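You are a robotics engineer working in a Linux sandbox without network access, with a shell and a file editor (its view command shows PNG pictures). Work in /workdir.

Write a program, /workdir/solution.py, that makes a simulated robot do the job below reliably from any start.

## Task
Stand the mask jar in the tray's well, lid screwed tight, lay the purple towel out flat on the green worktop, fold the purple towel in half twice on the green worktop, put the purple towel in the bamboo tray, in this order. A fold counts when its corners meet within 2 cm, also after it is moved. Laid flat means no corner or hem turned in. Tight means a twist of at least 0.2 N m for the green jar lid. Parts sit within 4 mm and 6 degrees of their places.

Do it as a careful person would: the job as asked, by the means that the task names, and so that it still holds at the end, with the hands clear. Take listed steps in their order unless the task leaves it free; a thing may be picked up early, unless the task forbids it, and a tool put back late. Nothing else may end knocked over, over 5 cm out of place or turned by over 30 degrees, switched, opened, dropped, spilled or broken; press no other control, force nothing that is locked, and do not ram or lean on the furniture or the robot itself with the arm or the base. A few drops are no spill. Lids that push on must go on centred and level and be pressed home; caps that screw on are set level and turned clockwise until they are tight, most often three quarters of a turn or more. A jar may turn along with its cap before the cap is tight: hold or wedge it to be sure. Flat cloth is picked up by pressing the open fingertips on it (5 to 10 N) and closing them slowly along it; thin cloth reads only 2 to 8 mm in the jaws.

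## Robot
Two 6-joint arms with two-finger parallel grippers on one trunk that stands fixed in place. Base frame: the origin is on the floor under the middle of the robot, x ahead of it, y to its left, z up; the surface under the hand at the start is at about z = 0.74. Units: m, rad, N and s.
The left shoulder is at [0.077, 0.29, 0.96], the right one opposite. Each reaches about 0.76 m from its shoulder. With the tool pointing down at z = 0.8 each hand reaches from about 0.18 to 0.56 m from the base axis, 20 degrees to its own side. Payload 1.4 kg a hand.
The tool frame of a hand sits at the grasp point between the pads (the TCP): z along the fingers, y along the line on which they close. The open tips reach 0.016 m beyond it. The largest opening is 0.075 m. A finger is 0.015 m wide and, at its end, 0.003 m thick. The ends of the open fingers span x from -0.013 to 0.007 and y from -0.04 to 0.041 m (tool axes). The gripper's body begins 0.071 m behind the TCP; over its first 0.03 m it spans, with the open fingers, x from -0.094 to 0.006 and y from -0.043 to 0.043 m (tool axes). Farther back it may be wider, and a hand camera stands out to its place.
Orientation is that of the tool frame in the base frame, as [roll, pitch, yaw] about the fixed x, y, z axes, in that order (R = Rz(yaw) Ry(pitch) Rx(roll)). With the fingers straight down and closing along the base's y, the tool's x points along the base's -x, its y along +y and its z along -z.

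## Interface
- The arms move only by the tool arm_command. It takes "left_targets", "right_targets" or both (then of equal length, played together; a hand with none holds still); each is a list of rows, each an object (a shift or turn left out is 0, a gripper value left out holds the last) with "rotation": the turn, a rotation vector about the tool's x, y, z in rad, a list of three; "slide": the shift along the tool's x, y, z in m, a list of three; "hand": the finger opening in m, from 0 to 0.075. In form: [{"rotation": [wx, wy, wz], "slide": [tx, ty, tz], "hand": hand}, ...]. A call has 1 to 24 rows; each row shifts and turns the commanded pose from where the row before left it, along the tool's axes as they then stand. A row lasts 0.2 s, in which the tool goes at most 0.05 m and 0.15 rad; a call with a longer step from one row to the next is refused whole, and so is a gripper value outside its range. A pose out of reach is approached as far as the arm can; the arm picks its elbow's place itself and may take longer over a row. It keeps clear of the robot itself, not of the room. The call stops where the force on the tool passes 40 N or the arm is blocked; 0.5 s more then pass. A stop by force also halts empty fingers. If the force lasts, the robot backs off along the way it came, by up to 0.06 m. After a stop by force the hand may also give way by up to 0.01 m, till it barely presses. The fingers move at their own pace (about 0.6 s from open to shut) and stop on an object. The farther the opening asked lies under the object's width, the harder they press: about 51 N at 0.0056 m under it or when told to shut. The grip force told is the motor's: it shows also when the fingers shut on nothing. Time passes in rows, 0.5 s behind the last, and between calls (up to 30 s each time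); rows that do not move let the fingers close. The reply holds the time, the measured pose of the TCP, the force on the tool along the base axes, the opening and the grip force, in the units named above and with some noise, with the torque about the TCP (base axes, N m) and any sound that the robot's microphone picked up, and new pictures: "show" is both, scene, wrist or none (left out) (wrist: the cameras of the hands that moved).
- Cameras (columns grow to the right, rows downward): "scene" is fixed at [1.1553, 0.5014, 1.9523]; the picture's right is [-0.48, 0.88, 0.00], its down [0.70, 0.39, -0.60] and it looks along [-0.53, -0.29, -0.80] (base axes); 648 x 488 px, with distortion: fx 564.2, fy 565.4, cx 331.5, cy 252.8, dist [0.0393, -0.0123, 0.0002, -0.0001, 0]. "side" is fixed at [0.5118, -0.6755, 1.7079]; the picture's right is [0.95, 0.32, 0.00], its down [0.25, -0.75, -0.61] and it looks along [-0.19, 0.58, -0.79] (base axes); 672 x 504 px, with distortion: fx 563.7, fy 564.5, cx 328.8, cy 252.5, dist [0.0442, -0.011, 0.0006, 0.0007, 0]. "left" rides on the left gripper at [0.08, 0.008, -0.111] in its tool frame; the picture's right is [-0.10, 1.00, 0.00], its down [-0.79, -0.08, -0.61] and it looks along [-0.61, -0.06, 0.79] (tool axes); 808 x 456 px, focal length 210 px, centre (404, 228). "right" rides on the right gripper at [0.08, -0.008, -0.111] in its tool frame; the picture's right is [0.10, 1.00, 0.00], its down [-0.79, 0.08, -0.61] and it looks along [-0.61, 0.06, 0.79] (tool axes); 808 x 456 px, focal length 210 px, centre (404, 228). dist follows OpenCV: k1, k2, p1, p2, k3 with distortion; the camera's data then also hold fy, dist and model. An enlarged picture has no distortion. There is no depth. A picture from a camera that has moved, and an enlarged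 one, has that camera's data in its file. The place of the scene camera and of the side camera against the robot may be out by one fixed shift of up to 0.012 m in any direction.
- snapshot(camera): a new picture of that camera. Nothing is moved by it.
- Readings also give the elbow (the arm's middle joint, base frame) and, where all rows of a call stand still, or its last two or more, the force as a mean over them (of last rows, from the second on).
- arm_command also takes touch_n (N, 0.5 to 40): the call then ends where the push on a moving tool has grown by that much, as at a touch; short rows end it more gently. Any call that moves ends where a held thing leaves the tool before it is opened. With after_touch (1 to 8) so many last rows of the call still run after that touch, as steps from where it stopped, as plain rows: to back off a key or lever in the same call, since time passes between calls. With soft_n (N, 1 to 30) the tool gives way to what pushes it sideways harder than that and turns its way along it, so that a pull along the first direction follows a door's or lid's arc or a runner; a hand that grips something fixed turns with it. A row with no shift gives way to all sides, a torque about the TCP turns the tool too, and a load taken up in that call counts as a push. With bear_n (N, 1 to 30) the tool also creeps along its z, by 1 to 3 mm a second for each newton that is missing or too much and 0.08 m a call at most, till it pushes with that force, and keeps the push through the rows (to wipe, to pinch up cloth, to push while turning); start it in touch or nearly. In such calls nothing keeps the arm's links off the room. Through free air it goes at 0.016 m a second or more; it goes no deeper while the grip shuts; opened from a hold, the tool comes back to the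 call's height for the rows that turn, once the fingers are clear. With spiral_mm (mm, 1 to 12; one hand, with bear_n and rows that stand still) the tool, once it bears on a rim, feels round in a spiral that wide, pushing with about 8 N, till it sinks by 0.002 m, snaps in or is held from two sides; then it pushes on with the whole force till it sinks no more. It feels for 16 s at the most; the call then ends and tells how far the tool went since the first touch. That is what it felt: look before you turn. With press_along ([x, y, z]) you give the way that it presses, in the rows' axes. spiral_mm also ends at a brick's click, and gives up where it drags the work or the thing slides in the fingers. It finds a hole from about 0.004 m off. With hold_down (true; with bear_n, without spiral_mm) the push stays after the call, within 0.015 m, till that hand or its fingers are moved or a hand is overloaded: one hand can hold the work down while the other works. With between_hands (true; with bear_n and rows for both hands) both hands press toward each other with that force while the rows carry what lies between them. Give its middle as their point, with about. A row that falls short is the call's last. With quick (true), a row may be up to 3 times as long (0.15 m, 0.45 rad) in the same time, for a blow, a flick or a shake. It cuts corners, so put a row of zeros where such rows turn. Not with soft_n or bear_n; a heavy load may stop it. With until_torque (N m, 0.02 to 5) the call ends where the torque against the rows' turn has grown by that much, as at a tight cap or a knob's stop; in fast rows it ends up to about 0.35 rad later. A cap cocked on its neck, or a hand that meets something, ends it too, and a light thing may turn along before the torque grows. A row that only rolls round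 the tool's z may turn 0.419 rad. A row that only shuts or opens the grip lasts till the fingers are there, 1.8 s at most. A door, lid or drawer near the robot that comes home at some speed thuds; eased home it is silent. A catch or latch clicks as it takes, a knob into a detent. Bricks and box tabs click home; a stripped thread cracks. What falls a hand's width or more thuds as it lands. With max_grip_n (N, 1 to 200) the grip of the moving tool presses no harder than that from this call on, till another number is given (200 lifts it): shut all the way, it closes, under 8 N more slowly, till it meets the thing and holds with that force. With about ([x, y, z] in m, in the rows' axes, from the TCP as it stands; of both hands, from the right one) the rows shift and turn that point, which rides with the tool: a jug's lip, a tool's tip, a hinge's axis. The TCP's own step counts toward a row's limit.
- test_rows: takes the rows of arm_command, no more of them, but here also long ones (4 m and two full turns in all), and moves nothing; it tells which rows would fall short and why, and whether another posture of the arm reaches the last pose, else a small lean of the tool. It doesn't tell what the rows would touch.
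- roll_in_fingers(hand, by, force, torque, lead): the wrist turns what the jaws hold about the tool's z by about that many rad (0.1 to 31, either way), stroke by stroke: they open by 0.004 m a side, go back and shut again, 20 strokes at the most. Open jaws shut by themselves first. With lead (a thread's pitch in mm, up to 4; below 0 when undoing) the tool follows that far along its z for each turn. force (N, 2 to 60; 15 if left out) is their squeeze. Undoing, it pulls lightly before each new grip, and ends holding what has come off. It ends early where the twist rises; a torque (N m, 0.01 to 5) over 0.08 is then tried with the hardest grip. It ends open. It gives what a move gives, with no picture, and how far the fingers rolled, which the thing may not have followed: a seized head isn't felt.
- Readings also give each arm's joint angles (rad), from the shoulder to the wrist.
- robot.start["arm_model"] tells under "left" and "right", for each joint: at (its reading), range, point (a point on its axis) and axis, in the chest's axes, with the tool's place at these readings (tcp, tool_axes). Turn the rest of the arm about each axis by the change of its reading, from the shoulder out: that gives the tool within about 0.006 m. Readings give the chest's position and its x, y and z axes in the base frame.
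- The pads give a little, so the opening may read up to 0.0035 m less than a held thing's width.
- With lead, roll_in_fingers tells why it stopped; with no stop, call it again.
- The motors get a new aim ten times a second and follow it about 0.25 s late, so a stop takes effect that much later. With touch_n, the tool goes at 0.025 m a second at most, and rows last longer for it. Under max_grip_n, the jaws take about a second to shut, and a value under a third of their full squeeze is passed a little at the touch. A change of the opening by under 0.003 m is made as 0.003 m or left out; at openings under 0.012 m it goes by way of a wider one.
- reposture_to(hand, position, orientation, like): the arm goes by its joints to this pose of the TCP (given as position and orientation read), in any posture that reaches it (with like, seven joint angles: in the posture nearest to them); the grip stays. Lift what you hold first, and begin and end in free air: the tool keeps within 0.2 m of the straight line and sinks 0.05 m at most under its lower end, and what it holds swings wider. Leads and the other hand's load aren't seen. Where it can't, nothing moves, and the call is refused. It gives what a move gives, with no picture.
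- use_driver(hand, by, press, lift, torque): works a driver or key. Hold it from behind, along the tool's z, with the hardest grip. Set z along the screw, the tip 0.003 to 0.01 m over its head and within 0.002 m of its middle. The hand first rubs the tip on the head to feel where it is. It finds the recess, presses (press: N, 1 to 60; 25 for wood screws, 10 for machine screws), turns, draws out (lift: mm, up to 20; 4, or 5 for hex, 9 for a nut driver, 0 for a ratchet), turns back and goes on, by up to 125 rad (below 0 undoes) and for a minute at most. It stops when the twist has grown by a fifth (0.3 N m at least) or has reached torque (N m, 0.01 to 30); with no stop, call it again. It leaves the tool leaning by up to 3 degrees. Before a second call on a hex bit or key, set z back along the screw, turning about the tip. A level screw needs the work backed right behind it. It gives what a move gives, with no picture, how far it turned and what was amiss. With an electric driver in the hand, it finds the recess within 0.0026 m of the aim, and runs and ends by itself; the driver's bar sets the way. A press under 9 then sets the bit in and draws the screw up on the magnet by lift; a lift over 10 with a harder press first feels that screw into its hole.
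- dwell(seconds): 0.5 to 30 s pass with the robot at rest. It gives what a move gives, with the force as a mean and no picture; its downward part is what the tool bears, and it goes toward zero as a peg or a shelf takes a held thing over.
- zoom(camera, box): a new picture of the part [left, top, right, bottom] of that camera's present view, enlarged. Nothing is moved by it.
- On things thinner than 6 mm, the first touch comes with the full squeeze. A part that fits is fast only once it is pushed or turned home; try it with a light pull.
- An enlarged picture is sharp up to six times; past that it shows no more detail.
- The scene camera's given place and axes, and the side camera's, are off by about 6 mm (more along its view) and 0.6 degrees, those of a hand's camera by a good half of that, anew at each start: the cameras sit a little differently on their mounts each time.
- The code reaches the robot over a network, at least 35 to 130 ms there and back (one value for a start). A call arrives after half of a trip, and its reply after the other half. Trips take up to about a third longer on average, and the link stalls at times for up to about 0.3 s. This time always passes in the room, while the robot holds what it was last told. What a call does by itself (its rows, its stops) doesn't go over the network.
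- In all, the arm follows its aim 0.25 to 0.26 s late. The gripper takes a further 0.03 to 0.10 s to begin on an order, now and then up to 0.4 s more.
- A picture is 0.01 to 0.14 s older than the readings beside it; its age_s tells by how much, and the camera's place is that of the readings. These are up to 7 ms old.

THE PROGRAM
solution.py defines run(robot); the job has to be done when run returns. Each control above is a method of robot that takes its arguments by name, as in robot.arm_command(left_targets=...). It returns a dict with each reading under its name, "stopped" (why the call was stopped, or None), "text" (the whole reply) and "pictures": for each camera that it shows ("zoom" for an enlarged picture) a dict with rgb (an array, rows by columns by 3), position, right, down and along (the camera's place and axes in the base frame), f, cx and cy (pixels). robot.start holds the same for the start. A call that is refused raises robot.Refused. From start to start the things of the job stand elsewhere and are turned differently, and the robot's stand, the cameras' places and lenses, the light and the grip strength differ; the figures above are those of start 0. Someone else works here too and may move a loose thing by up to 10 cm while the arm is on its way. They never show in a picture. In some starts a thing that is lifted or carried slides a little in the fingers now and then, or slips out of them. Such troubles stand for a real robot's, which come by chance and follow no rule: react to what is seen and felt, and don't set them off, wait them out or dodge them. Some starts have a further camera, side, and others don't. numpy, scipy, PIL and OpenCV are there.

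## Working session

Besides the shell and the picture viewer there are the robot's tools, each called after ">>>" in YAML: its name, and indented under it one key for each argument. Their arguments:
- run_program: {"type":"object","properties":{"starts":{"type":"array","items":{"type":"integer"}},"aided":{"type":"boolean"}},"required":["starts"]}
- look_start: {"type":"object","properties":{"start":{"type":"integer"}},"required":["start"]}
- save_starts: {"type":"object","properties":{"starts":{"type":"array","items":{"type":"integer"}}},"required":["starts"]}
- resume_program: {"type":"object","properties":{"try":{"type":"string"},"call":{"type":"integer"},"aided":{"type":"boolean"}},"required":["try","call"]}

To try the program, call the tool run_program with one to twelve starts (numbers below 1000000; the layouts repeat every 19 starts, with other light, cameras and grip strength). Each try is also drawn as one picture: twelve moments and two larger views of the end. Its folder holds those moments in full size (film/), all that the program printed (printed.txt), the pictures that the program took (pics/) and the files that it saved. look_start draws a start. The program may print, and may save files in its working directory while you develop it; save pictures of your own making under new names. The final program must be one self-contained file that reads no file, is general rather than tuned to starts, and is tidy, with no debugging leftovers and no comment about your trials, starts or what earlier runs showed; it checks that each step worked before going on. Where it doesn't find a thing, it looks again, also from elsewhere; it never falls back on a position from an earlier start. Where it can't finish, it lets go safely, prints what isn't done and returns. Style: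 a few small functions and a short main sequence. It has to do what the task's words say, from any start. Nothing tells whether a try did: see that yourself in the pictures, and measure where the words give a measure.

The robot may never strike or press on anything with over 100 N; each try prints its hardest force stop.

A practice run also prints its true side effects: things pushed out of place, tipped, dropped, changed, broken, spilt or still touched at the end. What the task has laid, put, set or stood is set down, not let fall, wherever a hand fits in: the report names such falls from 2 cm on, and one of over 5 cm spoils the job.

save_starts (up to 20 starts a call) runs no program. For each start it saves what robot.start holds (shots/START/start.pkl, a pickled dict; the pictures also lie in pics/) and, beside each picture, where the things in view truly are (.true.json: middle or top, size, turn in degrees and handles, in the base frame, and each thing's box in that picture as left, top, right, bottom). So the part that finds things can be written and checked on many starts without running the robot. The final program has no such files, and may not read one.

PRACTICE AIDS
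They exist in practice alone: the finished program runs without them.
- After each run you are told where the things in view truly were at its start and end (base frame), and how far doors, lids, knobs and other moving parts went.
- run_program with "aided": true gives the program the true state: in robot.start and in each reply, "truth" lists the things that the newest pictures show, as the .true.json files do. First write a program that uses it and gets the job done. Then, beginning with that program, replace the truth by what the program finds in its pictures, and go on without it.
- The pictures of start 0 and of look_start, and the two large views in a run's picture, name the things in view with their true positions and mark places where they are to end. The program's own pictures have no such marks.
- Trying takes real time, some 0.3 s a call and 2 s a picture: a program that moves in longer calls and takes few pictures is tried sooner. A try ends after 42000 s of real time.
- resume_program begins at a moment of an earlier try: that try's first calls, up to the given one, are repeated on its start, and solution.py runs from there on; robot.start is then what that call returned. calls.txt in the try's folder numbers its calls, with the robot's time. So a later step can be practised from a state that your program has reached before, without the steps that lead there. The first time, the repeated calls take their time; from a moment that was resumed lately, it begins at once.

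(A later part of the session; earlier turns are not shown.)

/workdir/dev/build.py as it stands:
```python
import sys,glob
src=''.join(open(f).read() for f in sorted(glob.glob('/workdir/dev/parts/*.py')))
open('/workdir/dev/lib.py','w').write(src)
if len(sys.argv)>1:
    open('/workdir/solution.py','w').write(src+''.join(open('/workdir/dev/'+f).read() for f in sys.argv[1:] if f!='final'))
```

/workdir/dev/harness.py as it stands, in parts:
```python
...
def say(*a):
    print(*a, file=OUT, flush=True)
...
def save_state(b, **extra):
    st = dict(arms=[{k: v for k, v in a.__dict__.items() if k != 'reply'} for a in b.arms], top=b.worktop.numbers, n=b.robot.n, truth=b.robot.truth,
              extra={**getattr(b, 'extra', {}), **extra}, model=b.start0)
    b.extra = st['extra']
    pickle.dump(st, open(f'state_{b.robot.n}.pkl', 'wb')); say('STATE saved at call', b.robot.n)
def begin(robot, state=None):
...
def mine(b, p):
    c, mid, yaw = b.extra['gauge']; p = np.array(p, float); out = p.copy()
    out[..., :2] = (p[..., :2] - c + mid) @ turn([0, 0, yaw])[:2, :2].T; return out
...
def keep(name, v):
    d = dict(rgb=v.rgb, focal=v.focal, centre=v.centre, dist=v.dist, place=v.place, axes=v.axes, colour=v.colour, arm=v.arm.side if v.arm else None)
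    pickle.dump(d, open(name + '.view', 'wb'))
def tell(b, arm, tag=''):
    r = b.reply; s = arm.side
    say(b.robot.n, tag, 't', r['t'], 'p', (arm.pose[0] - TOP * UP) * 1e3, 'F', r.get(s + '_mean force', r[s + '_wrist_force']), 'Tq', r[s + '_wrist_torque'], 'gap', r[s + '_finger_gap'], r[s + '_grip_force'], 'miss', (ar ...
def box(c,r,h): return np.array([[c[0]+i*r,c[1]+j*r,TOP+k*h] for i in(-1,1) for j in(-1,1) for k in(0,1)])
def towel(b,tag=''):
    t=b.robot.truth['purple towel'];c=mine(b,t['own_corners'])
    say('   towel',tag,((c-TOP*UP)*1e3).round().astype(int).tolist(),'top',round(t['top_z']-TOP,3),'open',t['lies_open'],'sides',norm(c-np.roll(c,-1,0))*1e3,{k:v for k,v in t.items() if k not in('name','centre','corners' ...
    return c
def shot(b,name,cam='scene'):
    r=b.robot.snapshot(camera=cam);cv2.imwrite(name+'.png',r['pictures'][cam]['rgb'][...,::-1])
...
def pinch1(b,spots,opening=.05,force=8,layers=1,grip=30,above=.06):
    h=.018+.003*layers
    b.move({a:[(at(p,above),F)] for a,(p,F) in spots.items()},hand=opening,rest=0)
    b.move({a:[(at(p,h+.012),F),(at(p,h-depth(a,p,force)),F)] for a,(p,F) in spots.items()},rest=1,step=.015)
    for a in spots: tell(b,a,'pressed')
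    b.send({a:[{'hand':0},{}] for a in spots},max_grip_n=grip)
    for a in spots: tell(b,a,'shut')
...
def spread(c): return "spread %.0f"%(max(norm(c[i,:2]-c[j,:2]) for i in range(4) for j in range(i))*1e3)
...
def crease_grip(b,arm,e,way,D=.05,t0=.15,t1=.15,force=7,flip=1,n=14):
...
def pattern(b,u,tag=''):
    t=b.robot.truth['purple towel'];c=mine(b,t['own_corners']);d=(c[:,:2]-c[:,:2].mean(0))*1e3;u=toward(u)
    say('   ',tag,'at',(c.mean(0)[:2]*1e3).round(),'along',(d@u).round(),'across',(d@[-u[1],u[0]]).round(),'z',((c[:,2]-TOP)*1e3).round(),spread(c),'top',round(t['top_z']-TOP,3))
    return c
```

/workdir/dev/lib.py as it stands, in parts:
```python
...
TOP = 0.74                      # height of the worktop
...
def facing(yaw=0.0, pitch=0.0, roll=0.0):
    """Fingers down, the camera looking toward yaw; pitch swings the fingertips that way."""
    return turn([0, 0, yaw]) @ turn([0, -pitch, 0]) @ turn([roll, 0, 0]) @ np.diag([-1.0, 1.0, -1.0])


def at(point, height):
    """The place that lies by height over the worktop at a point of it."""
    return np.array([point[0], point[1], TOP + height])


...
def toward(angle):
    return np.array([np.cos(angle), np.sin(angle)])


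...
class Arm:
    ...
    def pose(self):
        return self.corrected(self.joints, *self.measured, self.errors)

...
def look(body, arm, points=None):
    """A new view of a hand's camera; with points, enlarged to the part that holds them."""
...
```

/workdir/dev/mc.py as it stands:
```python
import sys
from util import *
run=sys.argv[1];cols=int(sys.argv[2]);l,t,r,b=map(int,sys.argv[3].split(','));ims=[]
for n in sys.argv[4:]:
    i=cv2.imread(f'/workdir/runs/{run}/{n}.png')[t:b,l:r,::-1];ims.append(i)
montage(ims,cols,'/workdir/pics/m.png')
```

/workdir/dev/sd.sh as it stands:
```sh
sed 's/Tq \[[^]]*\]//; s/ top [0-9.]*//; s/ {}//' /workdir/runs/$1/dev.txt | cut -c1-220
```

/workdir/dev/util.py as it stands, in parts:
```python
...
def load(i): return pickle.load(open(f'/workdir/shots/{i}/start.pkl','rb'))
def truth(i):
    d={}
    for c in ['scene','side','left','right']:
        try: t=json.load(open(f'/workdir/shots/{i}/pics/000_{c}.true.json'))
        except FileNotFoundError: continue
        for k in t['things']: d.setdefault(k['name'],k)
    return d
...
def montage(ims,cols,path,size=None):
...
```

```bash
cd /workdir/dev && for f in exp19.py exp26.py exp27.py exp28.py util.py; do echo "--- $f"; cat $f; done
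```

```text
--- exp19.py
def run(robot):
    b=begin(robot,'/workdir/runs/018_start13/state_71.pkl');L,R=b.arms
    shot(b,'s0');c=towel(b)
    P=c[:,:2].mean(0)+[-.055,0];F=facing()
    pinch1(b,{R:(P,F)},opening=.075,layers=2,force=10);shot(b,'s1');towel(b)
    def go(*path,**k): return b.go(R,*[(at([.36,P[1]+dy],h),facing(0,0,r)) for dy,h,r in path],**k)
    go((0,.05,0),(0,.12,0),step=.02);shot(b,'s2');towel(b)
    go((0,.235,0),step=.02,rest=3);shot(b,'s3');towel(b);tell(b,R)
    go((0,.215,0),(-.06,.17,0),(-.12,.11,.2),step=.02);shot(b,'s4');towel(b)
    go((-.2,.05,.4),(-.23,.035,.5),step=.02);shot(b,'s5');towel(b)
    go((-.24,.05,.5),step=.005,hand=(.012,.05))
    go((-.28,.1,.3),(-.25,.2,0));shot(b,'s6');say(spread(towel(b,'FOLD2')))
    save_state(b)
--- exp26.py
def run(robot):
    b=begin(robot,'/workdir/runs/018_start13/state_71.pkl');L,R=b.arms
    shot(b,'s0');c=towel(b)
    b.go(R,(at([.3,-.33],.2),facing(0)))
    P=np.array([c[2,0]-.04,min(c[2,1],c[3,1])-.046]);F=facing()
    pinch1(b,{L:(P,F)},opening=.075,layers=2,force=11);towel(b);keep('p',look(b,L))
    def go(*path,**k): return b.go(L,*[(at([x,y],h),facing(0,0,r)) for x,y,h,r in path],**k)
    x=P[0]
    go((*P,.04,0),(x,.37,.06,0),step=.025);shot(b,'s1');c=towel(b)
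    e=c[:2,1].mean();x=c[:2,0].mean()-.04;m=e+.215
    go((x,m+.1,.14,0),(x,m,.2,0),(x,m-.08,.17,.1),step=.025);shot(b,'s2');towel(b)
    go((x,e+.08,.1,.3),(x,e+.05,.06,.35),step=.02);shot(b,'s3');towel(b);tell(b,L);keep('q',look(b,L))
    go((x,e+.02,.055,.35),step=.005,hand=(.01,.07));shot(b,'s4');towel(b)
    go((x,e-.02,.05,.3),step=.01);shot(b,'s5');towel(b)
    go((x,e,.12,0),(.4,.2,.2,0));shot(b,'s6');say(spread(towel(b,'FOLD2')))
    save_state(b)
--- exp27.py
def run(robot):
    b=begin(robot,'/workdir/runs/027_start13/state_90.pkl');L,R=b.arms
    b.go(L,(at([.38,.12],.17),facing()),hand=OPEN,rest=2);v=look(b,L);keep('v',v);rect_of(b,[v],.012)
    F=facing(-np.pi/2);x=.395
    def go(*path,**k): return b.go(L,*[(at([x,y],h),F) for y,h in path],**k)
    go((.11,.08),(.1,.039),step=.02);tell(b,L);keep('p0',look(b,L))
    go((.04,.039),step=.01);keep('p1',look(b,L));shot(b,'s1');towel(b)
    go((0,.039),step=.01);keep('p2',look(b,L));shot(b,'s2');towel(b)
    go((-.05,.039),step=.01);shot(b,'s3');towel(b)
    b.go(L,(at([x,-.05],.1),F),(at([.38,.1],.17),facing()),rest=2);v=look(b,L);keep('w',v);rect_of(b,[v],.012)
    shot(b,'s6');say(spread(towel(b,'FOLD2')))
    save_state(b)
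--- exp28.py
def run(robot):
    b=begin(robot,'/workdir/runs/020_start13/state_87.pkl');L,R=b.arms
    shot(b,'s0');A=np.pi/2-.26;u=toward(A);e=np.array([.342,-.221]);pattern(b,A)
    crease_grip(b,R,e,u,D=.055)
    P=R.pose[0][:2]
    def go(name,*path,**k):
        b.go(R,*[(at([x,y],h),facing(np.radians(a),0,.15)) for x,y,h,a in path],step=.02,**k);shot(b,name);pattern(b,np.radians(path[-1][3]+90),name)
    go('s1',(*P,.06,-15),(.33,-.2,.12,-10),(.245,-.25,.12,0))
    go('s2',(.245,-.33,.12,0))
    go('s3',(.245,-.385,.13,0))
    go('s4',(.25,-.385,.15,25),(.265,-.375,.15,55),(.275,-.36,.15,90))
    go('s5',(.32,-.35,.1,90),(.365,-.35,.05,90),(.375,-.35,.035,90))
    b.go(R,(at([.38,-.35],.045),facing(np.pi/2,0,.3)),step=.005,hand=(.015,.05),rest=2);tell(b,R)
    b.go(R,(at([.39,-.35],.12),facing(np.pi/2,0,.2)),(at([.36,-.15],.2),facing()));shot(b,'s6');pattern(b,np.pi)
--- util.py
import json,pickle,numpy as np,cv2
def load(i): return pickle.load(open(f'/workdir/shots/{i}/start.pkl','rb'))
def truth(i):
    d={}
    for c in ['scene','side','left','right']:
        try: t=json.load(open(f'/workdir/shots/{i}/pics/000_{c}.true.json'))
        except FileNotFoundError: continue
        for k in t['things']: d.setdefault(k['name'],k)
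    return d
def proj(p,X):
    X=np.atleast_2d(np.asarray(X,float))-np.asarray(p['position'])
    x=X@np.asarray(p['right']);y=X@np.asarray(p['down']);z=X@np.asarray(p['along'])
    x=x/z;y=y/z
    if 'dist' in p:
        k1,k2,p1,p2,k3=p['dist'];r=x*x+y*y;s=1+k1*r+k2*r*r+k3*r**3
        x,y=x*s+2*p1*x*y+p2*(r+2*x*x),y*s+p1*(r+2*y*y)+2*p2*x*y
    u=np.c_[p['cx']+p['f']*x,p['cy']+p.get('fy',p['f'])*y]
    u[z<0.01]=np.nan
    return u
def montage(ims,cols,path,size=None):
    if size: ims=[cv2.resize(i,size,interpolation=cv2.INTER_AREA) for i in ims]
    H=max(i.shape[0] for i in ims);W=max(i.shape[1] for i in ims)
    rows=(len(ims)+cols-1)//cols
    m=np.zeros((H*rows,W*cols,3),np.uint8)
    for j,i in enumerate(ims):
        if i.ndim==2: i=np.dstack([i]*3)
        m[(j//cols)*H:(j//cols)*H+i.shape[0],(j%cols)*W:(j%cols)*W+i.shape[1]]=i
    cv2.imwrite(path,m[:,:,::-1])
def lview(path):
    import lib
    d=pickle.load(open(path,'rb'));v=lib.View.__new__(lib.View);v.__dict__.update(d);return v
```

```bash
cd /workdir/dev && sh sd.sh 029_start13; sh sd.sh 020_start13; ls ../runs/029_start13 ../runs/020_start13; cat ../shots/13/pics/*scene*.true.json | head -c 3000
```

```text
     at [455. -36.] along [  1. -20.   6.  12.] across [-1.  4.  1. -4.] z [ 3.  3. 16. 10.] spread 33
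90 pressed t 144.4 p [ 352.7 -204.5   25.2] F [-1.4, 0.6, 7.8]  gap 0.0747 0.0 miss [ 7.1  2.8 14.2]
91 narrow t 147.8 p [ 358.3 -179.9   26.8] F [-0.9, -2.3, 6.8]  gap 0.0183 3.7 miss [ 5.5  0.2 11.6]
92 shut t 149.0 p [ 359.4 -177.4   27.7] F [-0.34, -1.2, 7.34]  gap 0.0127 28.3 miss [ 6.6  2.7 12.5]
    s1 at [ 359. -176.] along [  1. -15.   6.   7.] across [-1. 11. -2. -9.] z [ 3.  3. 18. 11.] spread 30
    s2 at [ 331. -204.] along [  0. -13.   5.   7.] across [ 0.  5.  0. -6.] z [ 3.  3. 18. 10.] spread 22
    s3 at [ 334. -294.] along [-3. -3.  3.  2.] across [ 1.  5.  1. -7.] z [13.  8. 28. 22.] spread 12
    s4 at [ 307. -267.] along [-1.  2.  3. -4.] across [ 2.  4. -1. -6.] z [13.  8. 26. 21.] spread 12
    s5 at [ 302. -266.] along [-1.  1.  4. -5.] across [ 1.  4. -1. -5.] z [13.  8. 27. 22.] spread 11
103  t 166.7 p [ 381.1 -351.7   46.7] F [-2.54, -0.07, 0.71]  gap 0.0499 0.0 miss [ 1.1 -1.7  1.8]
     at [ 289. -265.] along [-2. -0.  7. -4.] across [ 1.  4. -1. -4.] z [14.  8. 28. 28.] spread 11
   towel  [[454, -188, 3], [445, -187, 10], [424, 242, 9], [439, 239, 9]] open 0.52 sides [ 11.4 429.6  15.3 427.3]
74 pressed t 123.0 p [389.4  27.7  22.6] F [-1.9, -2.1, 10.1]  gap 0.0744 0.1 miss [ 4.   1.  31.3]
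75 shut t 126.8 p [390.2  31.3  22.9] F [-0.7, -1.01, 9.79]  gap 0.0093 29.8 miss [ 4.9  4.6 31.7]
   towel  [[464, -145, 3], [455, -144, 9], [439, 209, 11], [450, 213, 9]] open 0.45 sides [ 10.9 353.4  11.9 358.4]
   towel  [[466, -92, 3], [457, -93, 10], [446, 150, 12], [457, 150, 9]] open 0.36 sides [ 11.4 243.3  11.4 242.3]
   towel  [[457, 26, 36], [453, 17, 47], [454, 58, 48], [456, 51, 39]] open 0.09 sides [14.8 41.  11.6 25.2]
80  t 131.9 p [359.7  23.9 227.7] F [0.95, 0.79, -0.76]  gap 0.0093 28.8 miss [-0.3 -2.5 -7.5]
   towel  [[445, 14, 3], [434, -7, 3], [446, 29, 11], [450, 27, 7]] open 0.19 sides [23.7 38.8  6.  14.5]
   towel  [[456, -36, 3], [446, -54, 3], [456, -31, 16], [462, -26, 10]] open 0.25 sides [20.6 28.2  9.8 13.6]
   towel FOLD2 [[456, -35, 3], [446, -54, 3], [456, -30, 16], [462, -25, 10]] open 0.27 sides [21.5 29.1  9.8 13.6]
33.852621759621506
STATE saved at call 87
../runs/020_start13:
calls.txt
dev.txt
film
film.png
pics
printed.txt
s0.png
s1.png
s2.png
s3.png
s4.png
s5.png
s6.png
solution.py
state_87.pkl

../runs/029_start13:
calls.txt
dev.txt
film
film.png
pics
printed.txt
s0.png
s1.png
s2.png
s3.png
s4.png
s5.png
s6.png
solution.py
{"time_s": 0.0, "things": [{"name": "mask jar", "centre": [0.328, 0.376, 0.764], "size": [0.054, 0.054, 0.048], "yaw": -78.0, "tilt": 0, "foot_top_z": [0.74, 0.788], "box": [520, 303, 558, 343]}, {"name": "green jar lid", "centre": [0.495, 0.354, 0.747], "size": [0.056, 0.056, 0.014], "yaw": 57.0, "tilt": 0, "foot_top_z": [0.74, 0.754], "box": [507, 398, 545, 435]}, {"name": "purple towel", "centre": [0.368, 0.01, 0.766], "corners": [[0.45, 0.109, 0.743], [0.27, 0.067, 0.743], [0.337, -0.091, 0.747], [0.461, -0.083, 0.743]], "top_z": 0.827, "own_corners": [[0.296, -0.061, 0.743], [0.461, -0.083, 0.743], [0.45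, 0.109, 0.743], [0.284, -0.035, 0.769]], "lies_open": 0.26, "box": [259, 264, 374, 370]}, {"name": "green worktop", "top": [0.435, -0.012, 0.74], "size": [0.915, 0.61], "yaw": -90.0}, {"name": "tray", "top": [0.301, -0.348, 0.745], "size": [0.18, 0.261], "yaw": -90.0}, {"name": "compact lid", "centre": [0.305, 0.57, 0.814], "handles": [[0.272, 0.57, 0.813]], "moves": "turns", "axis": [0.0, 1.0, 0.0], "pivot": [0.338, 0.57, 0.811], "now": -0.0, "shut_open": [0.0, 115.0], "box": [648, 294, 669, 326]}, {"name": "blush compact", "centre": [0.305, 0.57, 0.805], "size": [0.066, 0.063, 0.011], "yaw": -90.0, "tilt": 0, "foot_top_z": [0.8, 0.811], "box": [645, 296, 669, 331]}, {"name": "tester wipe", "centre": [0.404, 0.517, 0.804], "corners": [[0.373, 0.55, 0.803], [0.375, 0.49, 0.803], [0.435, 0.484, 0.803], [0.433, 0.544, 0.803]], "top_z": 0.806, "own_corners": [[0.373, 0.55, 0.803], [0.375, 0.49, 0.803], [0.435, 0.484, 0.803], [0.433, 0.544, 0.803]], "lies_open": 1.0, "box": [619, 342, 662, 382]}, {"name": "stray mascara", "centre": [0.395, 0.63, 0.86], "size": [0.017, 0.017, 0.12], "yaw": 0.0, "tilt": 0, "foot_top_z": [0.8, 0.92]}, {"name": "tester brush", "centre": [0.338, 0.687, 0.808], "size": [0.022, 0.022, 0.167], "yaw": 86.0, "tilt": 88, "foot_top_z": [0.791, 0.824]}, {"name": "bamboo tray", "centre": [0.337, -0.348, 0.753], "size": [0.19, 0.344, 0.026], "yaw": -90.0, "tilt": 0, "foot_top_z": [0.74, 0.766], "box": [40, 198, 208, 368]}, {"name": "tester brush", "centre": [0.338, 0.727, 0.808], "size": [0.022, 0.022, 0.167], "yaw": 86.0, "tilt": 88, "foot_top_z": [0.791, 0.824]}, {"name": "glass cloth", "centre": [0.538, 0.588, 0.803], "corners": [[0.606, 0.665, 0.803], [0.459, 0.66, 0.804], [0.467, 0.512, 0.803], [0.614, 0.517, 0.803]], "top_z": 0.805, "own_corners": [[0.459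, 0.66, 0.804], [0.467, 0.512, 0.803], [0.614, 0.517, 0.803], [0.606, 0.665, 0.803]], "lies_open": 1.0, "box": [642, 398, 670, 475]}]}
```

```bash
cd /workdir/dev && cat > exp30.py <<'E'
def run(robot):
    b=begin(robot,'/workdir/runs/018_start13/state_71.pkl');L,R=b.arms
    shot(b,'s0');c=towel(b)
    P=c[:,:2].mean(0)+[-.055,0];F=facing();T=1.0
    pinch1(b,{R:(P,F)},opening=.075,layers=2,force=10)
    def go(name,*path,**k):
        b.go(R,*[(at([.36,P[1]+dy],h),facing(0,0,r)) for dy,h,r in path],**{'step':.02,**k});shot(b,name);pattern(b,np.pi/2,name)
    go('s1',(0,.05,0),(0,.235,0),rest=2)
    go('s2',(0,.235,T),rest=2)
    go('s3',(-.03,.2,T),(-.09,.16,T))
    go('s4',(-.15,.115,T))
    go('s5',(-.25,.045,T),(-.27,.035,T))
    b.go(R,(at([.36,P[1]-.275],.035),facing(0,0,T)),step=.002,hand=(.012,.035),rest=2)
    go('s6',(-.32,.06,T),(-.3,.15,.5),(-.25,.2,0))
    save_state(b)
E
python3 build.py harness.py exp30.py
```

```text
(no output)
```

>>> resume_program:
  try: "018_start13"
  call: 71
  aided: true

```text
start 13: the program ran to its end; ended at 147 s after 17 calls; force stops 0; side effects: none; picture: runs/030_start13/film.png
truly, at the start (base frame, m): mask jar middle [0.328, 0.376, 0.764], turned -78.0 degrees; green jar lid middle [0.495, 0.354, 0.747], turned 57.0 degrees; purple towel middle [0.368, 0.01, 0.766], its own corners [[0.296, -0.061, 0.743], [0.461, -0.083, 0.743], [0.45, 0.109, 0.743], [0.284, -0.035, 0.769]], 26% lying open; green worktop top [0.435, -0.012, 0.74], turned -90.0 degrees; tray top [0.301, -0.348, 0.745], turned -90.0 degrees; compact lid middle [0.305, 0.57, 0.814], turned to -0.0 degrees (shut 0.0, open 115.0); blush compact middle [0.305, 0.57, 0.805], turned -90.0 degrees; tester wipe middle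 [0.404, 0.517, 0.804], its own corners [[0.373, 0.55, 0.803], [0.375, 0.49, 0.803], [0.435, 0.484, 0.803], [0.433, 0.544, 0.803]], 100% lying open; stray mascara middle [0.395, 0.63, 0.86], turned 0.0 degrees; tester brush middle [0.338, 0.687, 0.808], turned 86.0 degrees; bamboo tray middle [0.337, -0.348, 0.753], turned -90.0 degrees; tester brush middle [0.338, 0.727, 0.808], turned 86.0 degrees; glass cloth middle [0.538, 0.588, 0.803], its own corners [[0.459, 0.66, 0.804], [0.467, 0.512, 0.803], [0.614, 0.517, 0.803], [0.606, 0.665, 0.803]], 100% lying open
truly, at the end (base frame, m): mask jar middle [0.328, 0.376, 0.764], turned -78.0 degrees; green jar lid middle [0.495, 0.354, 0.747], turned 57.0 degrees; purple towel middle [0.368, -0.147, 0.753], its own corners [[0.447, -0.057, 0.743], [0.45, -0.089, 0.743], [0.455, -0.058, 0.758], [0.456, -0.052, 0.751]], 27% lying open; green worktop top [0.435, -0.012, 0.74], turned -90.0 degrees; tray top [0.299, -0.358, 0.745], turned -91.0 degrees; tester wipe middle [0.404, 0.517, 0.804], its own corners [[0.373, 0.55, 0.803], [0.375, 0.49, 0.803], [0.435, 0.484, 0.803], [0.433, 0.544, 0.803]], 100% lying open; bamboo tray middle [0.336, -0.359, 0.753], turned -91.0 degrees; compact lid middle [0.305, 0.57, 0.814], turned to -0.0 degrees (shut 0.0, open 115.0); blush compact middle [0.305, 0.57, 0.805], turned -90.0 degrees; stray mascara middle [0.395, 0.63, 0.86], turned 0.0 degrees; glass cloth middle [0.538, 0.588, 0.803], its own corners [[0.459, 0.66, 0.804], [0.467, 0.512, 0.803], [0.614, 0.517, 0.803], [0.606, 0.665, 0.803]], 100% lying open; tester brush middle [0.338, 0.687, 0.808], turned 86.0 degrees; tester brush middle [0.338, 0.727, 0.808], turned 86.0 degrees
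truly, parts that move: compact lid turns from 0 (shut) to 115 (open) degrees: -0 at the start, -0 to -0 on the way, -0 at the end
```

```bash
cd /workdir/dev && sh sd.sh 030_start13; python3 mc.py 030_start13 3 100,120,440,400 s1 s2 s3 s4 s5 s6
```

```text
   towel  [[454, -188, 3], [445, -187, 10], [424, 242, 9], [439, 239, 9]] open 0.52 sides [ 11.4 429.6  15.3 427.3]
74 pressed t 123.2 p [389.4  27.   22.6] F [-2.6, -2.8, 9.8]  gap 0.0747 0.1 miss [ 4.1  0.3 31.3]
75 shut t 127.0 p [389.8  31.5  23.1] F [-2.13, -2.2, 9.85]  gap 0.0093 27.9 miss [ 4.4  4.8 31.9]
    s1 at [453.  46.] along [-10. -22.  19.  14.] across [-2.  1.  1. -0.] z [36. 47. 49. 40.] spread 41
    s2 at [438.  33.] along [ -9. -19.  17.  12.] across [  4.  13.  -7. -10.] z [31. 36. 59. 37.] spread 41
    s3 at [446.  12.] along [-14. -25.  17.  21.] across [11.  2. -6. -7.] z [ 3.  3. 14.  5.] spread 47
    s4 at [451.  11.] along [  7. -25.   7.  12.] across [ 5.  3. -4. -5.] z [ 3.  3. 18. 11.] spread 38
    s5 at [447. -65.] along [  6. -25.   6.  12.] across [ 5.  2. -3. -5.] z [ 3.  3. 18. 11.] spread 37
    s6 at [447. -65.] along [  7. -25.   6.  12.] across [ 5.  2. -3. -4.] z [ 3.  3. 18. 11.] spread 37
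STATE saved at call 88
```

View /workdir/pics/m.png

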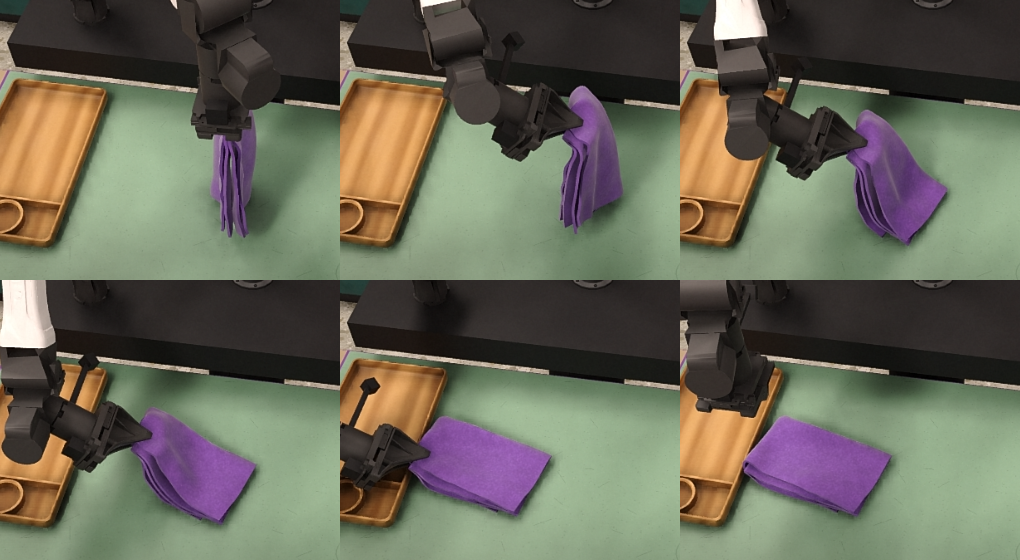

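```bash
cd /workdir/dev && cat >> harness.py <<'E'
def stack(b,u,tag='',order=(1,0,3,2)):
    t=b.robot.truth['purple towel'];c=mine(b,t['own_corners'])[list(order)];d=(c[:,:2]-c[:,:2].mean(0))*1e3;u=toward(u);I=lambda a:np.round(a).astype(int).tolist()
    say(tag,'at',I(c.mean(0)[:2]*1e3),'along',I(d@u),'across',I(d@[-u[1],u[0]]),'z',I((c[:,2]-TOP)*1e3),spread(c))
    return c
E
cat > exp31.py <<'E'
def run(robot):
    b=begin(robot,'/workdir/runs/018_start13/state_71.pkl');L,R=b.arms
    shot(b,'s0');c=towel(b)
    b.go(L,(at([.3,.4],.22),facing()))
    P=c[:,:2].mean(0)+[-.055,0];F=facing()
    pinch1(b,{R:(P,F)},opening=.075,layers=2,force=10)
    def go(name,*path,**k):
        b.go(R,*[(at([.36,y],h),facing(0,0,r)) for y,h,r in path],**{'step':.02,**k})
        if name: shot(b,name);stack(b,np.pi/2,name)
    go('',(P[1],.05,0),(P[1],.235,0),rest=2)
    for n,T,H in (('a',1.0,.205),('b',0,.2),('c',.6,.205)):
        go(n+'0',(.05,.235,T/2),(.14,.235,T),(.14,H+.01,T),rest=3)
        go(n+'1',(-.01,H-.03,T))
        go(n+'2',(-.19,.045,T))
        go('',(-.05,.16,T),(0,.235,T/2))
E
python3 build.py harness.py exp31.py
```

```text
(no output)
```

>>> resume_program:
  try: "018_start13"
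  call: 71
  aided: true

```text
start 13: the program ran to its end; ended at 174 s after 27 calls; force stops 0; side effects: fa towel is still touched; picture: runs/031_start13/film.png
truly, at the start (base frame, m): mask jar middle [0.328, 0.376, 0.764], turned -78.0 degrees; green jar lid middle [0.495, 0.354, 0.747], turned 57.0 degrees; purple towel middle [0.368, 0.01, 0.766], its own corners [[0.296, -0.061, 0.743], [0.461, -0.083, 0.743], [0.45, 0.109, 0.743], [0.284, -0.035, 0.769]], 26% lying open; green worktop top [0.435, -0.012, 0.74], turned -90.0 degrees; tray top [0.301, -0.348, 0.745], turned -90.0 degrees; compact lid middle [0.305, 0.57, 0.814], turned to -0.0 degrees (shut 0.0, open 115.0); blush compact middle [0.305, 0.57, 0.805], turned -90.0 degrees; tester wipe middle [0.404, 0.517, 0.804], its own corners [[0.373, 0.55, 0.803], [0.375, 0.49, 0.803], [0.435, 0.484, 0.803], [0.433, 0.544, 0.803]], 100% lying open; stray mascara middle [0.395, 0.63, 0.86], turned 0.0 degrees; tester brush middle [0.338, 0.687, 0.808], turned 86.0 degrees; bamboo tray middle [0.337, -0.348, 0.753], turned -90.0 degrees; tester brush middle [0.338, 0.727, 0.808], turned 86.0 degrees; glass cloth middle [0.538, 0.588, 0.803], its own corners [[0.459, 0.66, 0.804], [0.467, 0.512, 0.803], [0.614, 0.517, 0.803], [0.606, 0.665, 0.803]], 100% lying open
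truly, at the end (base frame, m): mask jar middle [0.328, 0.376, 0.764], turned -78.0 degrees; green jar lid middle [0.495, 0.354, 0.747], turned 57.0 degrees; purple towel middle [0.373, 0.004, 0.866], its own corners [[0.459, 0.001, 0.774], [0.45, -0.037, 0.793], [0.454, 0.028, 0.791], [0.458, 0.027, 0.774]], 9% lying open; green worktop top [0.435, -0.012, 0.74], turned -90.0 degrees; tray top [0.301, -0.348, 0.745], turned -90.0 degrees; tester wipe middle [0.404, 0.517, 0.804], its own corners [[0.373, 0.55, 0.803], [0.375, 0.49, 0.803], [0.435, 0.484, 0.803], [0.433, 0.544, 0.803]], 100% lying open; compact lid middle [0.305, 0.57, 0.814], turned to -0.0 degrees (shut 0.0, open 115.0); blush compact middle [0.305, 0.57, 0.805], turned -90.0 degrees; stray mascara middle [0.395, 0.63, 0.86], turned 0.0 degrees; tester brush middle [0.338, 0.687, 0.808], turned 86.0 degrees; glass cloth middle [0.538, 0.588, 0.803], its own corners [[0.459, 0.66, 0.804], [0.467, 0.512, 0.803], [0.614, 0.517, 0.803], [0.606, 0.665, 0.803]], 100% lying open; tester brush middle [0.338, 0.727, 0.808], turned 86.0 degrees; bamboo tray middle [0.337, -0.348, 0.753], turned -90.0 degrees; polish shaker plug middle [0.792, -0.04, 1.04], turned 90.0 degrees
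truly, parts that move: compact lid turns from 0 (shut) to 115 (open) degrees: -0 at the start, -0 to -0 on the way, -0 at the end
```

```bash
cd /workdir/dev && sh sd.sh 031_start13; python3 mc.py 031_start13 3 140,150,480,430 a0 a1 a2 b0 b1 b2
```

```text
   towel  [[454, -188, 3], [445, -187, 10], [424, 242, 9], [439, 239, 9]] open 0.52 sides [ 11.4 429.6  15.3 427.3]
75 pressed t 125.2 p [387.8  27.   22.5] F [0.6, -1.1, 9.5]  gap 0.0744 0.1 miss [ 2.5  0.3 31.2]
76 shut t 128.9 p [388.2  31.2  22.8] F [-1.14, -1.42, 9.69]  gap 0.0093 29.1 miss [ 2.9  4.5 31.6]
a0 at [446, 139] along [-18, -11, 12, 17] across [8, 4, -6, -5] z [24, 16, 20, 43] spread 38
a1 at [458, 50] along [-16, 7, 10, -1] across [6, -1, -7, 2] z [3, 3, 12, 21] spread 30
a2 at [458, -13] along [-14, 8, 11, -4] across [1, 1, -4, 1] z [3, 4, 14, 22] spread 25
b0 at [473, 125] along [-14, -8, 6, 17] across [0, -1, -2, 3] z [33, 18, 17, 32] spread 31
b1 at [460, 53] along [-43, 7, 19, 17] across [-6, -1, -1, 8] z [3, 3, 11, 17] spread 62
b2 at [454, -28] along [-36, 6, 17, 13] across [-14, 0, 2, 11] z [3, 3, 11, 17] spread 55
c0 at [451, 139] along [-40, 2, 19, 19] across [5, -4, -2, 1] z [25, 8, 8, 27] spread 59
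c1 at [454, 64] along [-38, 9, 19, 9] across [-5, -1, -1, 6] z [3, 3, 12, 19] spread 57
c2 at [455, -19] along [-31, 8, 18, 6] across [-11, 1, 2, 7] z [3, 3, 12, 19] spread 51
```

View /workdir/pics/m.png

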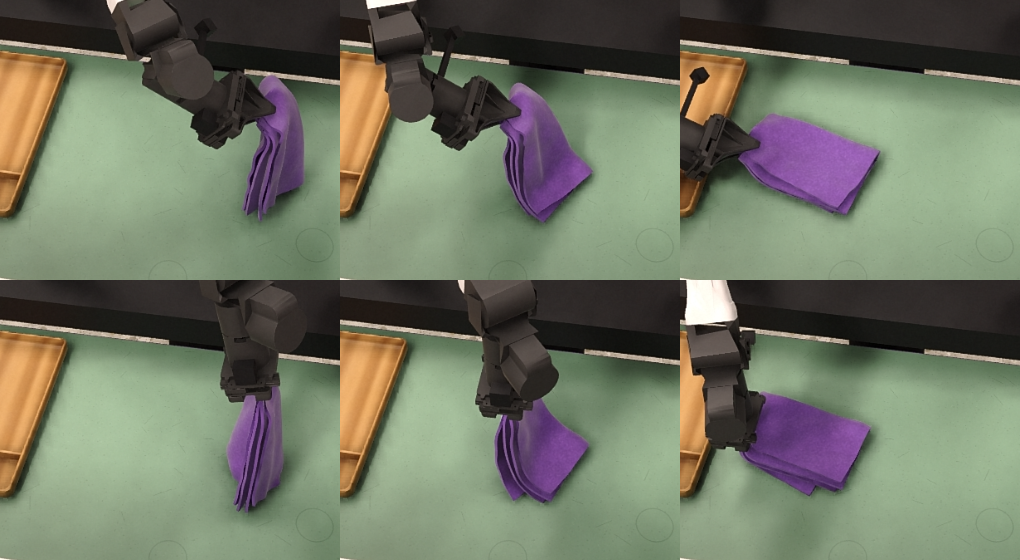

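```bash
cd /workdir/dev; for r in 019 021 022 023 024 025 026; do echo "== $r"; tail -n 22 ../runs/${r}_start13/solution.py | awk '/^def run/{f=1} f' | cut -c1-170 | head -n 4; done; echo; cat exp18.py; sh sd.sh 019_start13; ls ../runs/019_start13
```

```text
== 019
def run(robot):
    b=begin(robot,'/workdir/runs/018_start13/state_71.pkl');L,R=b.arms
    shot(b,'s0');c=towel(b)
    b.go(R,(at([.33,-.25],.2),facing(.3)))
== 021
def run(robot):
    b=begin(robot,'/workdir/runs/020_start13/state_87.pkl');L,R=b.arms
    shot(b,'s0');c=towel(b)
    P=c[:,:2].mean(0)+[-.05,-.058];F=facing(-.2)
== 022
def run(robot):
    b=begin(robot,'/workdir/runs/020_start13/state_87.pkl');L,R=b.arms
    b.go(R,(at([.36,-.2],.2),facing(0.2)),rest=2)
    shot(b,'s0');c=towel(b);p=rect_of(b,[look(b,R)])
== 023
def run(robot):
    b=begin(robot,'/workdir/runs/018_start13/state_71.pkl');L,R=b.arms
    shot(b,'s0');c=towel(b)
    b.go(R,(at([.3,-.33],.2),facing(0)))
== 024
def run(robot):
    b=begin(robot,'/workdir/runs/020_start13/state_87.pkl');L,R=b.arms
    shot(b,'s0');c=towel(b);A=np.pi/2-.26;u=toward(A);w=toward(A+np.pi/2)
    P=c[1,:2]-.012*u+.046*w;F=facing(A)
== 025
def run(robot):
    b=begin(robot,'/workdir/runs/020_start13/state_87.pkl');L,R=b.arms
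    b.go(R,(at([.3,-.33],.2),facing(0)))
    way=toward(-1.835);e=np.array([.415,-.015])
== 026
def run(robot):
    b=begin(robot,'/workdir/runs/020_start13/state_87.pkl');L,R=b.arms
    shot(b,'s0');c=towel(b);A=np.pi/2-.26;u=toward(A);e=np.array([.342,-.221])
    crease_grip(b,R,e,u,D=.055);shot(b,'s1');towel(b);keep('p',look(b,R))

def run(robot):
    b=begin(robot,'/workdir/runs/018_start13/state_71.pkl');L,R=b.arms
    shot(b,'s0');c=towel(b)
    b.go(R,(at([.33,-.25],.2),facing(.3)))
    e=(c[2,:2]+c[3,:2])/2;P=e+[-.062,-.047]
    pinch1(b,{L:(P,facing())},opening=.075,layers=2,force=10);shot(b,'s1');towel(b)
    x=.36;F=facing()
    b.go(L,(at(P,.05),F),(at([x,.1],.22),F),(at([x,.14],.39),F),step=.03,rest=2);shot(b,'s2');towel(b)
    b.go(L,(at([x,.24],.39),F),step=.03,rest=2);shot(b,'s3');towel(b);tell(b,L)
    b.go(L,(at([x,.15],.34),F),(at([x,-.04],.18),F),step=.03,rest=1);shot(b,'s4');c=towel(b);keep('q',look(b,L))
    free=(c[0,:2]+c[1,:2])/2
    say('free',free*1e3)
    def fin(*path,**k): return b.go(L,*[(at([free[0]-.062,free[1]-dy],h),F) for dy,h in path],**k)
    fin((.17,.14),(.11,.075),step=.025);shot(b,'s5');towel(b);keep('r',look(b,L))
    fin((.08,.04),(.08,.018),step=.02);shot(b,'s6');towel(b);tell(b,L)
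    fin((.043,.018),step=.006,hand=(.009,.075));tell(b,L)
    fin((.043,.07),(.0,.18));shot(b,'s7');towel(b,'FOLD2');keep('t',look(b,L))
    save_state(b)
   towel  [[454, -188, 3], [445, -187, 10], [424, 242, 9], [439, 239, 9]] open 0.52 sides [ 11.4 429.6  15.3 427.3]
75 pressed t 124.4 p [371.1 192.9  23.6] F [-1.7, 2.3, 7.9]  gap 0.0747 0.1 miss [ 1.9 -0.6 16.2]
76 shut t 128.2 p [370.9 189.8  23.9] F [-0.45, 0.59, 8.67]  gap 0.0109 28.1 miss [ 1.7 -3.7 16.5]
   towel  [[455, -157, 3], [447, -154, 10], [426, 221, 9], [434, 219, 3]] open 0.45 sides [ 11.  375.6  10.2 376.6]
   towel  [[488, 142, 35], [503, 130, 54], [419, 165, 373], [425, 164, 361]] open 0.09 sides [ 27.  331.7  13.5 332.8]
   towel  [[491, 220, 43], [513, 218, 64], [418, 262, 383], [423, 264, 372]] open 0.1 sides [ 30.5 335.7  12.2 338.8]
81  t 134.2 p [358.6 238.9 387.4] F [3.37, -1.09, 3.13]  gap 0.0105 27.0 miss [-1.4 -1.1 -2.7]
   towel  [[455, 190, 3], [486, 132, 3], [421, -16, 155], [424, -13, 143]] open 0.3 sides [ 65.8 221.9  12.7 248.5]
free [470.2 161. ]
   towel  [[455, 190, 3], [486, 133, 3], [467, 73, 46], [469, 74, 32]] open 0.3 sides [ 64.9  76.2  14.2 120.4]
   towel  [[454, 190, 3], [485, 132, 3], [469, 105, 15], [462, 93, 9]] open 0.29 sides [65.8 33.6 15.1 97.5]
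89  t 142.1 p [417.8  73.7  35.8] F [0.6, -0.1, 6.3]  gap 0.0105 27.3 miss [ 9.7 -7.2 17.8]
90  t 144.4 p [415.9 103.3  29.2] F [1.9, -3.4, 5.0]  gap 0.075 0.1 miss [  7.8 -14.7  11.2]
   towel FOLD2 [[450, 197, 3], [482, 137, 3], [470, 123, 9], [457, 100, 8]] open 0.29 sides [68.  19.4 26.4 97.4]
STATE saved at call 93
calls.txt
dev.txt
film
film.png
pics
printed.txt
q.view
r.view
s0.png
s1.png
s2.png
s3.png
s4.png
s5.png
s6.png
s7.png
solution.py
state_93.pkl
t.view
```

```bash
cd /workdir/dev && python3 mc.py 019_start13 3 170,100,530,440 s1 s2 s3 s4 s5 s7
```

```text
(no output)
```

View /workdir/pics/m.png

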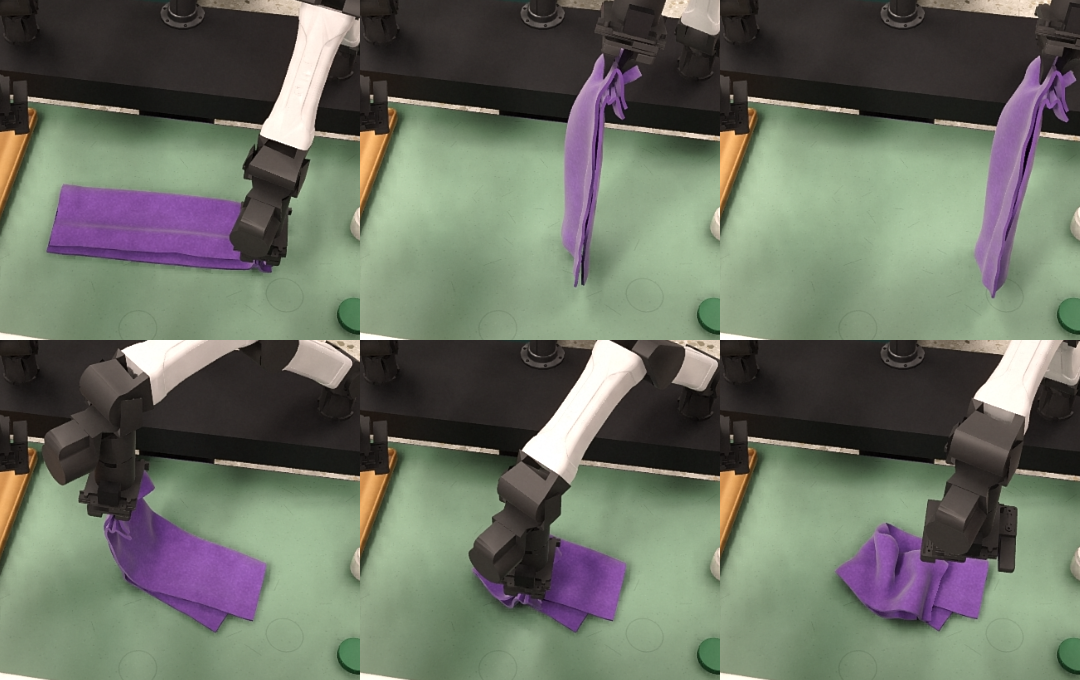

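```bash
cd /workdir/dev && cat > exp32.py <<'E'
def run(robot):
    b=begin(robot,'/workdir/runs/018_start13/state_71.pkl');L,R=b.arms
    shot(b,'s0');c=towel(b)
    b.go(R,(at([.3,-.33],.2),facing(0)))
    e=np.array([c[2,0]-.035,min(c[2,1],c[3,1])]);way=toward(-np.pi/2)
    crease_grip(b,L,e,way,D=.032,flip=-1);keep('p',look(b,L,box(L.pose[0],.05,.04)));shot(b,'s1');towel(b)
    P=L.pose[0][:2]
    def go(*path,**k): return b.go(L,*[(at([x,y],h),facing(0,0,r)) for x,y,h,r in path],**k)
    x=P[0]
    go((*P,.04,-.15),(x,.37,.06,0),step=.025);shot(b,'s2');c=towel(b);keep('q',look(b,L,box(L.pose[0],.05,.04)))
    e=c[:2,1].mean();x=c[:2,0].mean()-.035;m=e+.215
    go((x,m+.1,.14,0),(x,m,.2,0),(x,m-.08,.17,.1),step=.025);shot(b,'s3');towel(b)
    go((x,e+.08,.1,.3),(x,e+.03,.055,.35),step=.02);shot(b,'s4');towel(b);tell(b,L);keep('r',look(b,L,box(L.pose[0],.05,.04)))
    go((x,e+.01,.055,.35),step=.005,hand=(.01,.05));shot(b,'s5');towel(b)
    go((x,e-.03,.05,.3),step=.01);towel(b)
    go((x,e,.12,0),(.4,.2,.2,0));shot(b,'s6');stack(b,-np.pi/2,'end',(0,1,2,3))
    save_state(b)
E
python3 build.py harness.py exp32.py
cat > mz.py <<'E'
import sys
from util import *
run=sys.argv[1];cols=int(sys.argv[2]);l,t,r,b=map(int,sys.argv[3].split(','));ims=[]
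for n in sys.argv[4:]:
    if n.endswith('.v'):
        i=pickle.load(open(f'/workdir/runs/{run}/{n}iew','rb'))['rgb'][::-1,::-1];H,W=i.shape[:2];w=int(H*(r-l)/(b-t));x=max(0,(W-w)//2)
        ims.append(cv2.resize(i[:,x:x+w],(r-l,b-t),interpolation=cv2.INTER_AREA))
    else: ims.append(cv2.imread(f'/workdir/runs/{run}/{n}.png')[t:b,l:r,::-1])
montage(ims,cols,'/workdir/pics/m.png')
E
```

```text
(no output)
```

>>> resume_program:
  try: "018_start13"
  call: 71
  aided: true

```text
start 13: the program ran to its end; ended at 150 s after 24 calls; force stops 0; side effects: none; picture: runs/032_start13/film.png
truly, at the start (base frame, m): mask jar middle [0.328, 0.376, 0.764], turned -78.0 degrees; green jar lid middle [0.495, 0.354, 0.747], turned 57.0 degrees; purple towel middle [0.368, 0.01, 0.766], its own corners [[0.296, -0.061, 0.743], [0.461, -0.083, 0.743], [0.45, 0.109, 0.743], [0.284, -0.035, 0.769]], 26% lying open; green worktop top [0.435, -0.012, 0.74], turned -90.0 degrees; tray top [0.301, -0.348, 0.745], turned -90.0 degrees; compact lid middle [0.305, 0.57, 0.814], turned to -0.0 degrees (shut 0.0, open 115.0); blush compact middle [0.305, 0.57, 0.805], turned -90.0 degrees; tester wipe middle [0.404, 0.517, 0.804], its own corners [[0.373, 0.55, 0.803], [0.375, 0.49, 0.803], [0.435, 0.484, 0.803], [0.433, 0.544, 0.803]], 100% lying open; stray mascara middle [0.395, 0.63, 0.86], turned 0.0 degrees; tester brush middle [0.338, 0.687, 0.808], turned 86.0 degrees; bamboo tray middle [0.337, -0.348, 0.753], turned -90.0 degrees; tester brush middle [0.338, 0.727, 0.808], turned 86.0 degrees; glass cloth middle [0.538, 0.588, 0.803], its own corners [[0.459, 0.66, 0.804], [0.467, 0.512, 0.803], [0.614, 0.517, 0.803], [0.606, 0.665, 0.803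]], 100% lying open
truly, at the end (base frame, m): mask jar middle [0.328, 0.376, 0.764], turned -78.0 degrees; green jar lid middle [0.495, 0.354, 0.747], turned 57.0 degrees; purple towel middle [0.398, 0.086, 0.753], its own corners [[0.456, -0.047, 0.743], [0.45, -0.04, 0.75], [0.443, -0.038, 0.755], [0.519, 0.142, 0.743]], 33% lying open; green worktop top [0.435, -0.012, 0.74], turned -90.0 degrees; tray top [0.301, -0.348, 0.745], turned -90.0 degrees; bamboo tray middle [0.337, -0.348, 0.753], turned -90.0 degrees; tester wipe middle [0.404, 0.517, 0.804], its own corners [[0.373, 0.55, 0.803], [0.375, 0.49, 0.803], [0.435, 0.484, 0.803], [0.433, 0.544, 0.803]], 100% lying open; pink scent flask middle [0.275, -0.633, 0.774], turned -85.0 degrees; atomiser pump middle [0.425, -0.653, 0.782], turned -90.0 degrees; compact lid middle [0.305, 0.57, 0.814], turned to -0.0 degrees (shut 0.0, open 115.0); blush compact middle [0.305, 0.57, 0.805], turned -90.0 degrees; purple scent flask middle [0.291, -0.703, 0.774], turned -87.0 degrees; atomiser pump middle [0.425, -0.703, 0.782], turned -90.0 degrees; pump holder middle [0.425, -0.703, 0.769], turned -90.0 degrees; glass cloth middle [0.538, 0.588, 0.803], its own corners [[0.459, 0.66, 0.804], [0.467, 0.512, 0.803], [0.614, 0.517, 0.803], [0.606, 0.665, 0.803]], 100% lying open; stray mascara middle [0.395, 0.63, 0.86], turned 0.0 degrees
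truly, parts that move: compact lid turns from 0 (shut) to 115 (open) degrees: -0 at the start, -0 to -0 on the way, -0 at the end
```

```bash
cd /workdir/dev && sh sd.sh 032_start13; python3 mz.py 032_start13 3 230,190,570,450 p.v q.v r.v s3 s4 s6
```

```text
   towel  [[454, -188, 3], [445, -187, 10], [424, 242, 9], [439, 239, 9]] open 0.52 sides [ 11.4 429.6  15.3 427.3]
75 pressed t 125.4 p [390.3 249.7  23.2] F [1.0, 0.9, 7.2]  gap 0.0747 0.1 miss [ 1.6  1.7 13.9]
  ! 76 arm_command ['stopped in row 14 (left hand): the held thing left the tool; the commanded pose is now the measured one']
76 narrow t 129.6 p [391.1 224.6  24.5] F [-2.3, -0.6, 1.9]  gap 0.0183 0.3 miss [0. 0. 0.]
77 shut t 131.7 p [391.7 221.   29. ] F [-1.0, 0.42, 3.22]  gap 0.004 32.7 miss [ 0.6 -3.6  4.5]
   towel  [[454, -184, 3], [446, -179, 9], [421, 224, 31], [437, 237, 11]] open 0.51 sides [ 11.2 404.4  28.7 421.5]
   towel  [[451, -46, 3], [445, -39, 9], [419, 362, 56], [446, 371, 10]] open 0.49 sides [ 11.  404.6  54.1 417.1]
   towel  [[451, -46, 3], [445, -39, 9], [444, 91, 169], [509, 132, 3]] open 0.35 sides [ 11.  206.2 182.9 186.9]
   towel  [[451, -48, 3], [445, -41, 9], [442, -10, 55], [514, 141, 3]] open 0.33 sides [ 11.   55.6 175.2 198.9]
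88  t 141.2 p [412.1 -12.   53.7] F [6.8, -6.3, -0.6]  gap 0.0034 30.1 miss [-1.3  0.5 -1.3]
   towel  [[451, -48, 3], [445, -41, 10], [438, -39, 16], [515, 141, 3]] open 0.33 sides [ 11.6   9.4 195.8 199.2]
   towel  [[451, -48, 3], [445, -41, 10], [438, -39, 15], [515, 141, 3]] open 0.33 sides [ 11.6   8.8 195.8 199.2]
end at [463, 3] along [51, 44, 42, -138] across [-11, -17, -24, 52] z [3, 10, 15, 3] spread 199
STATE saved at call 95
```

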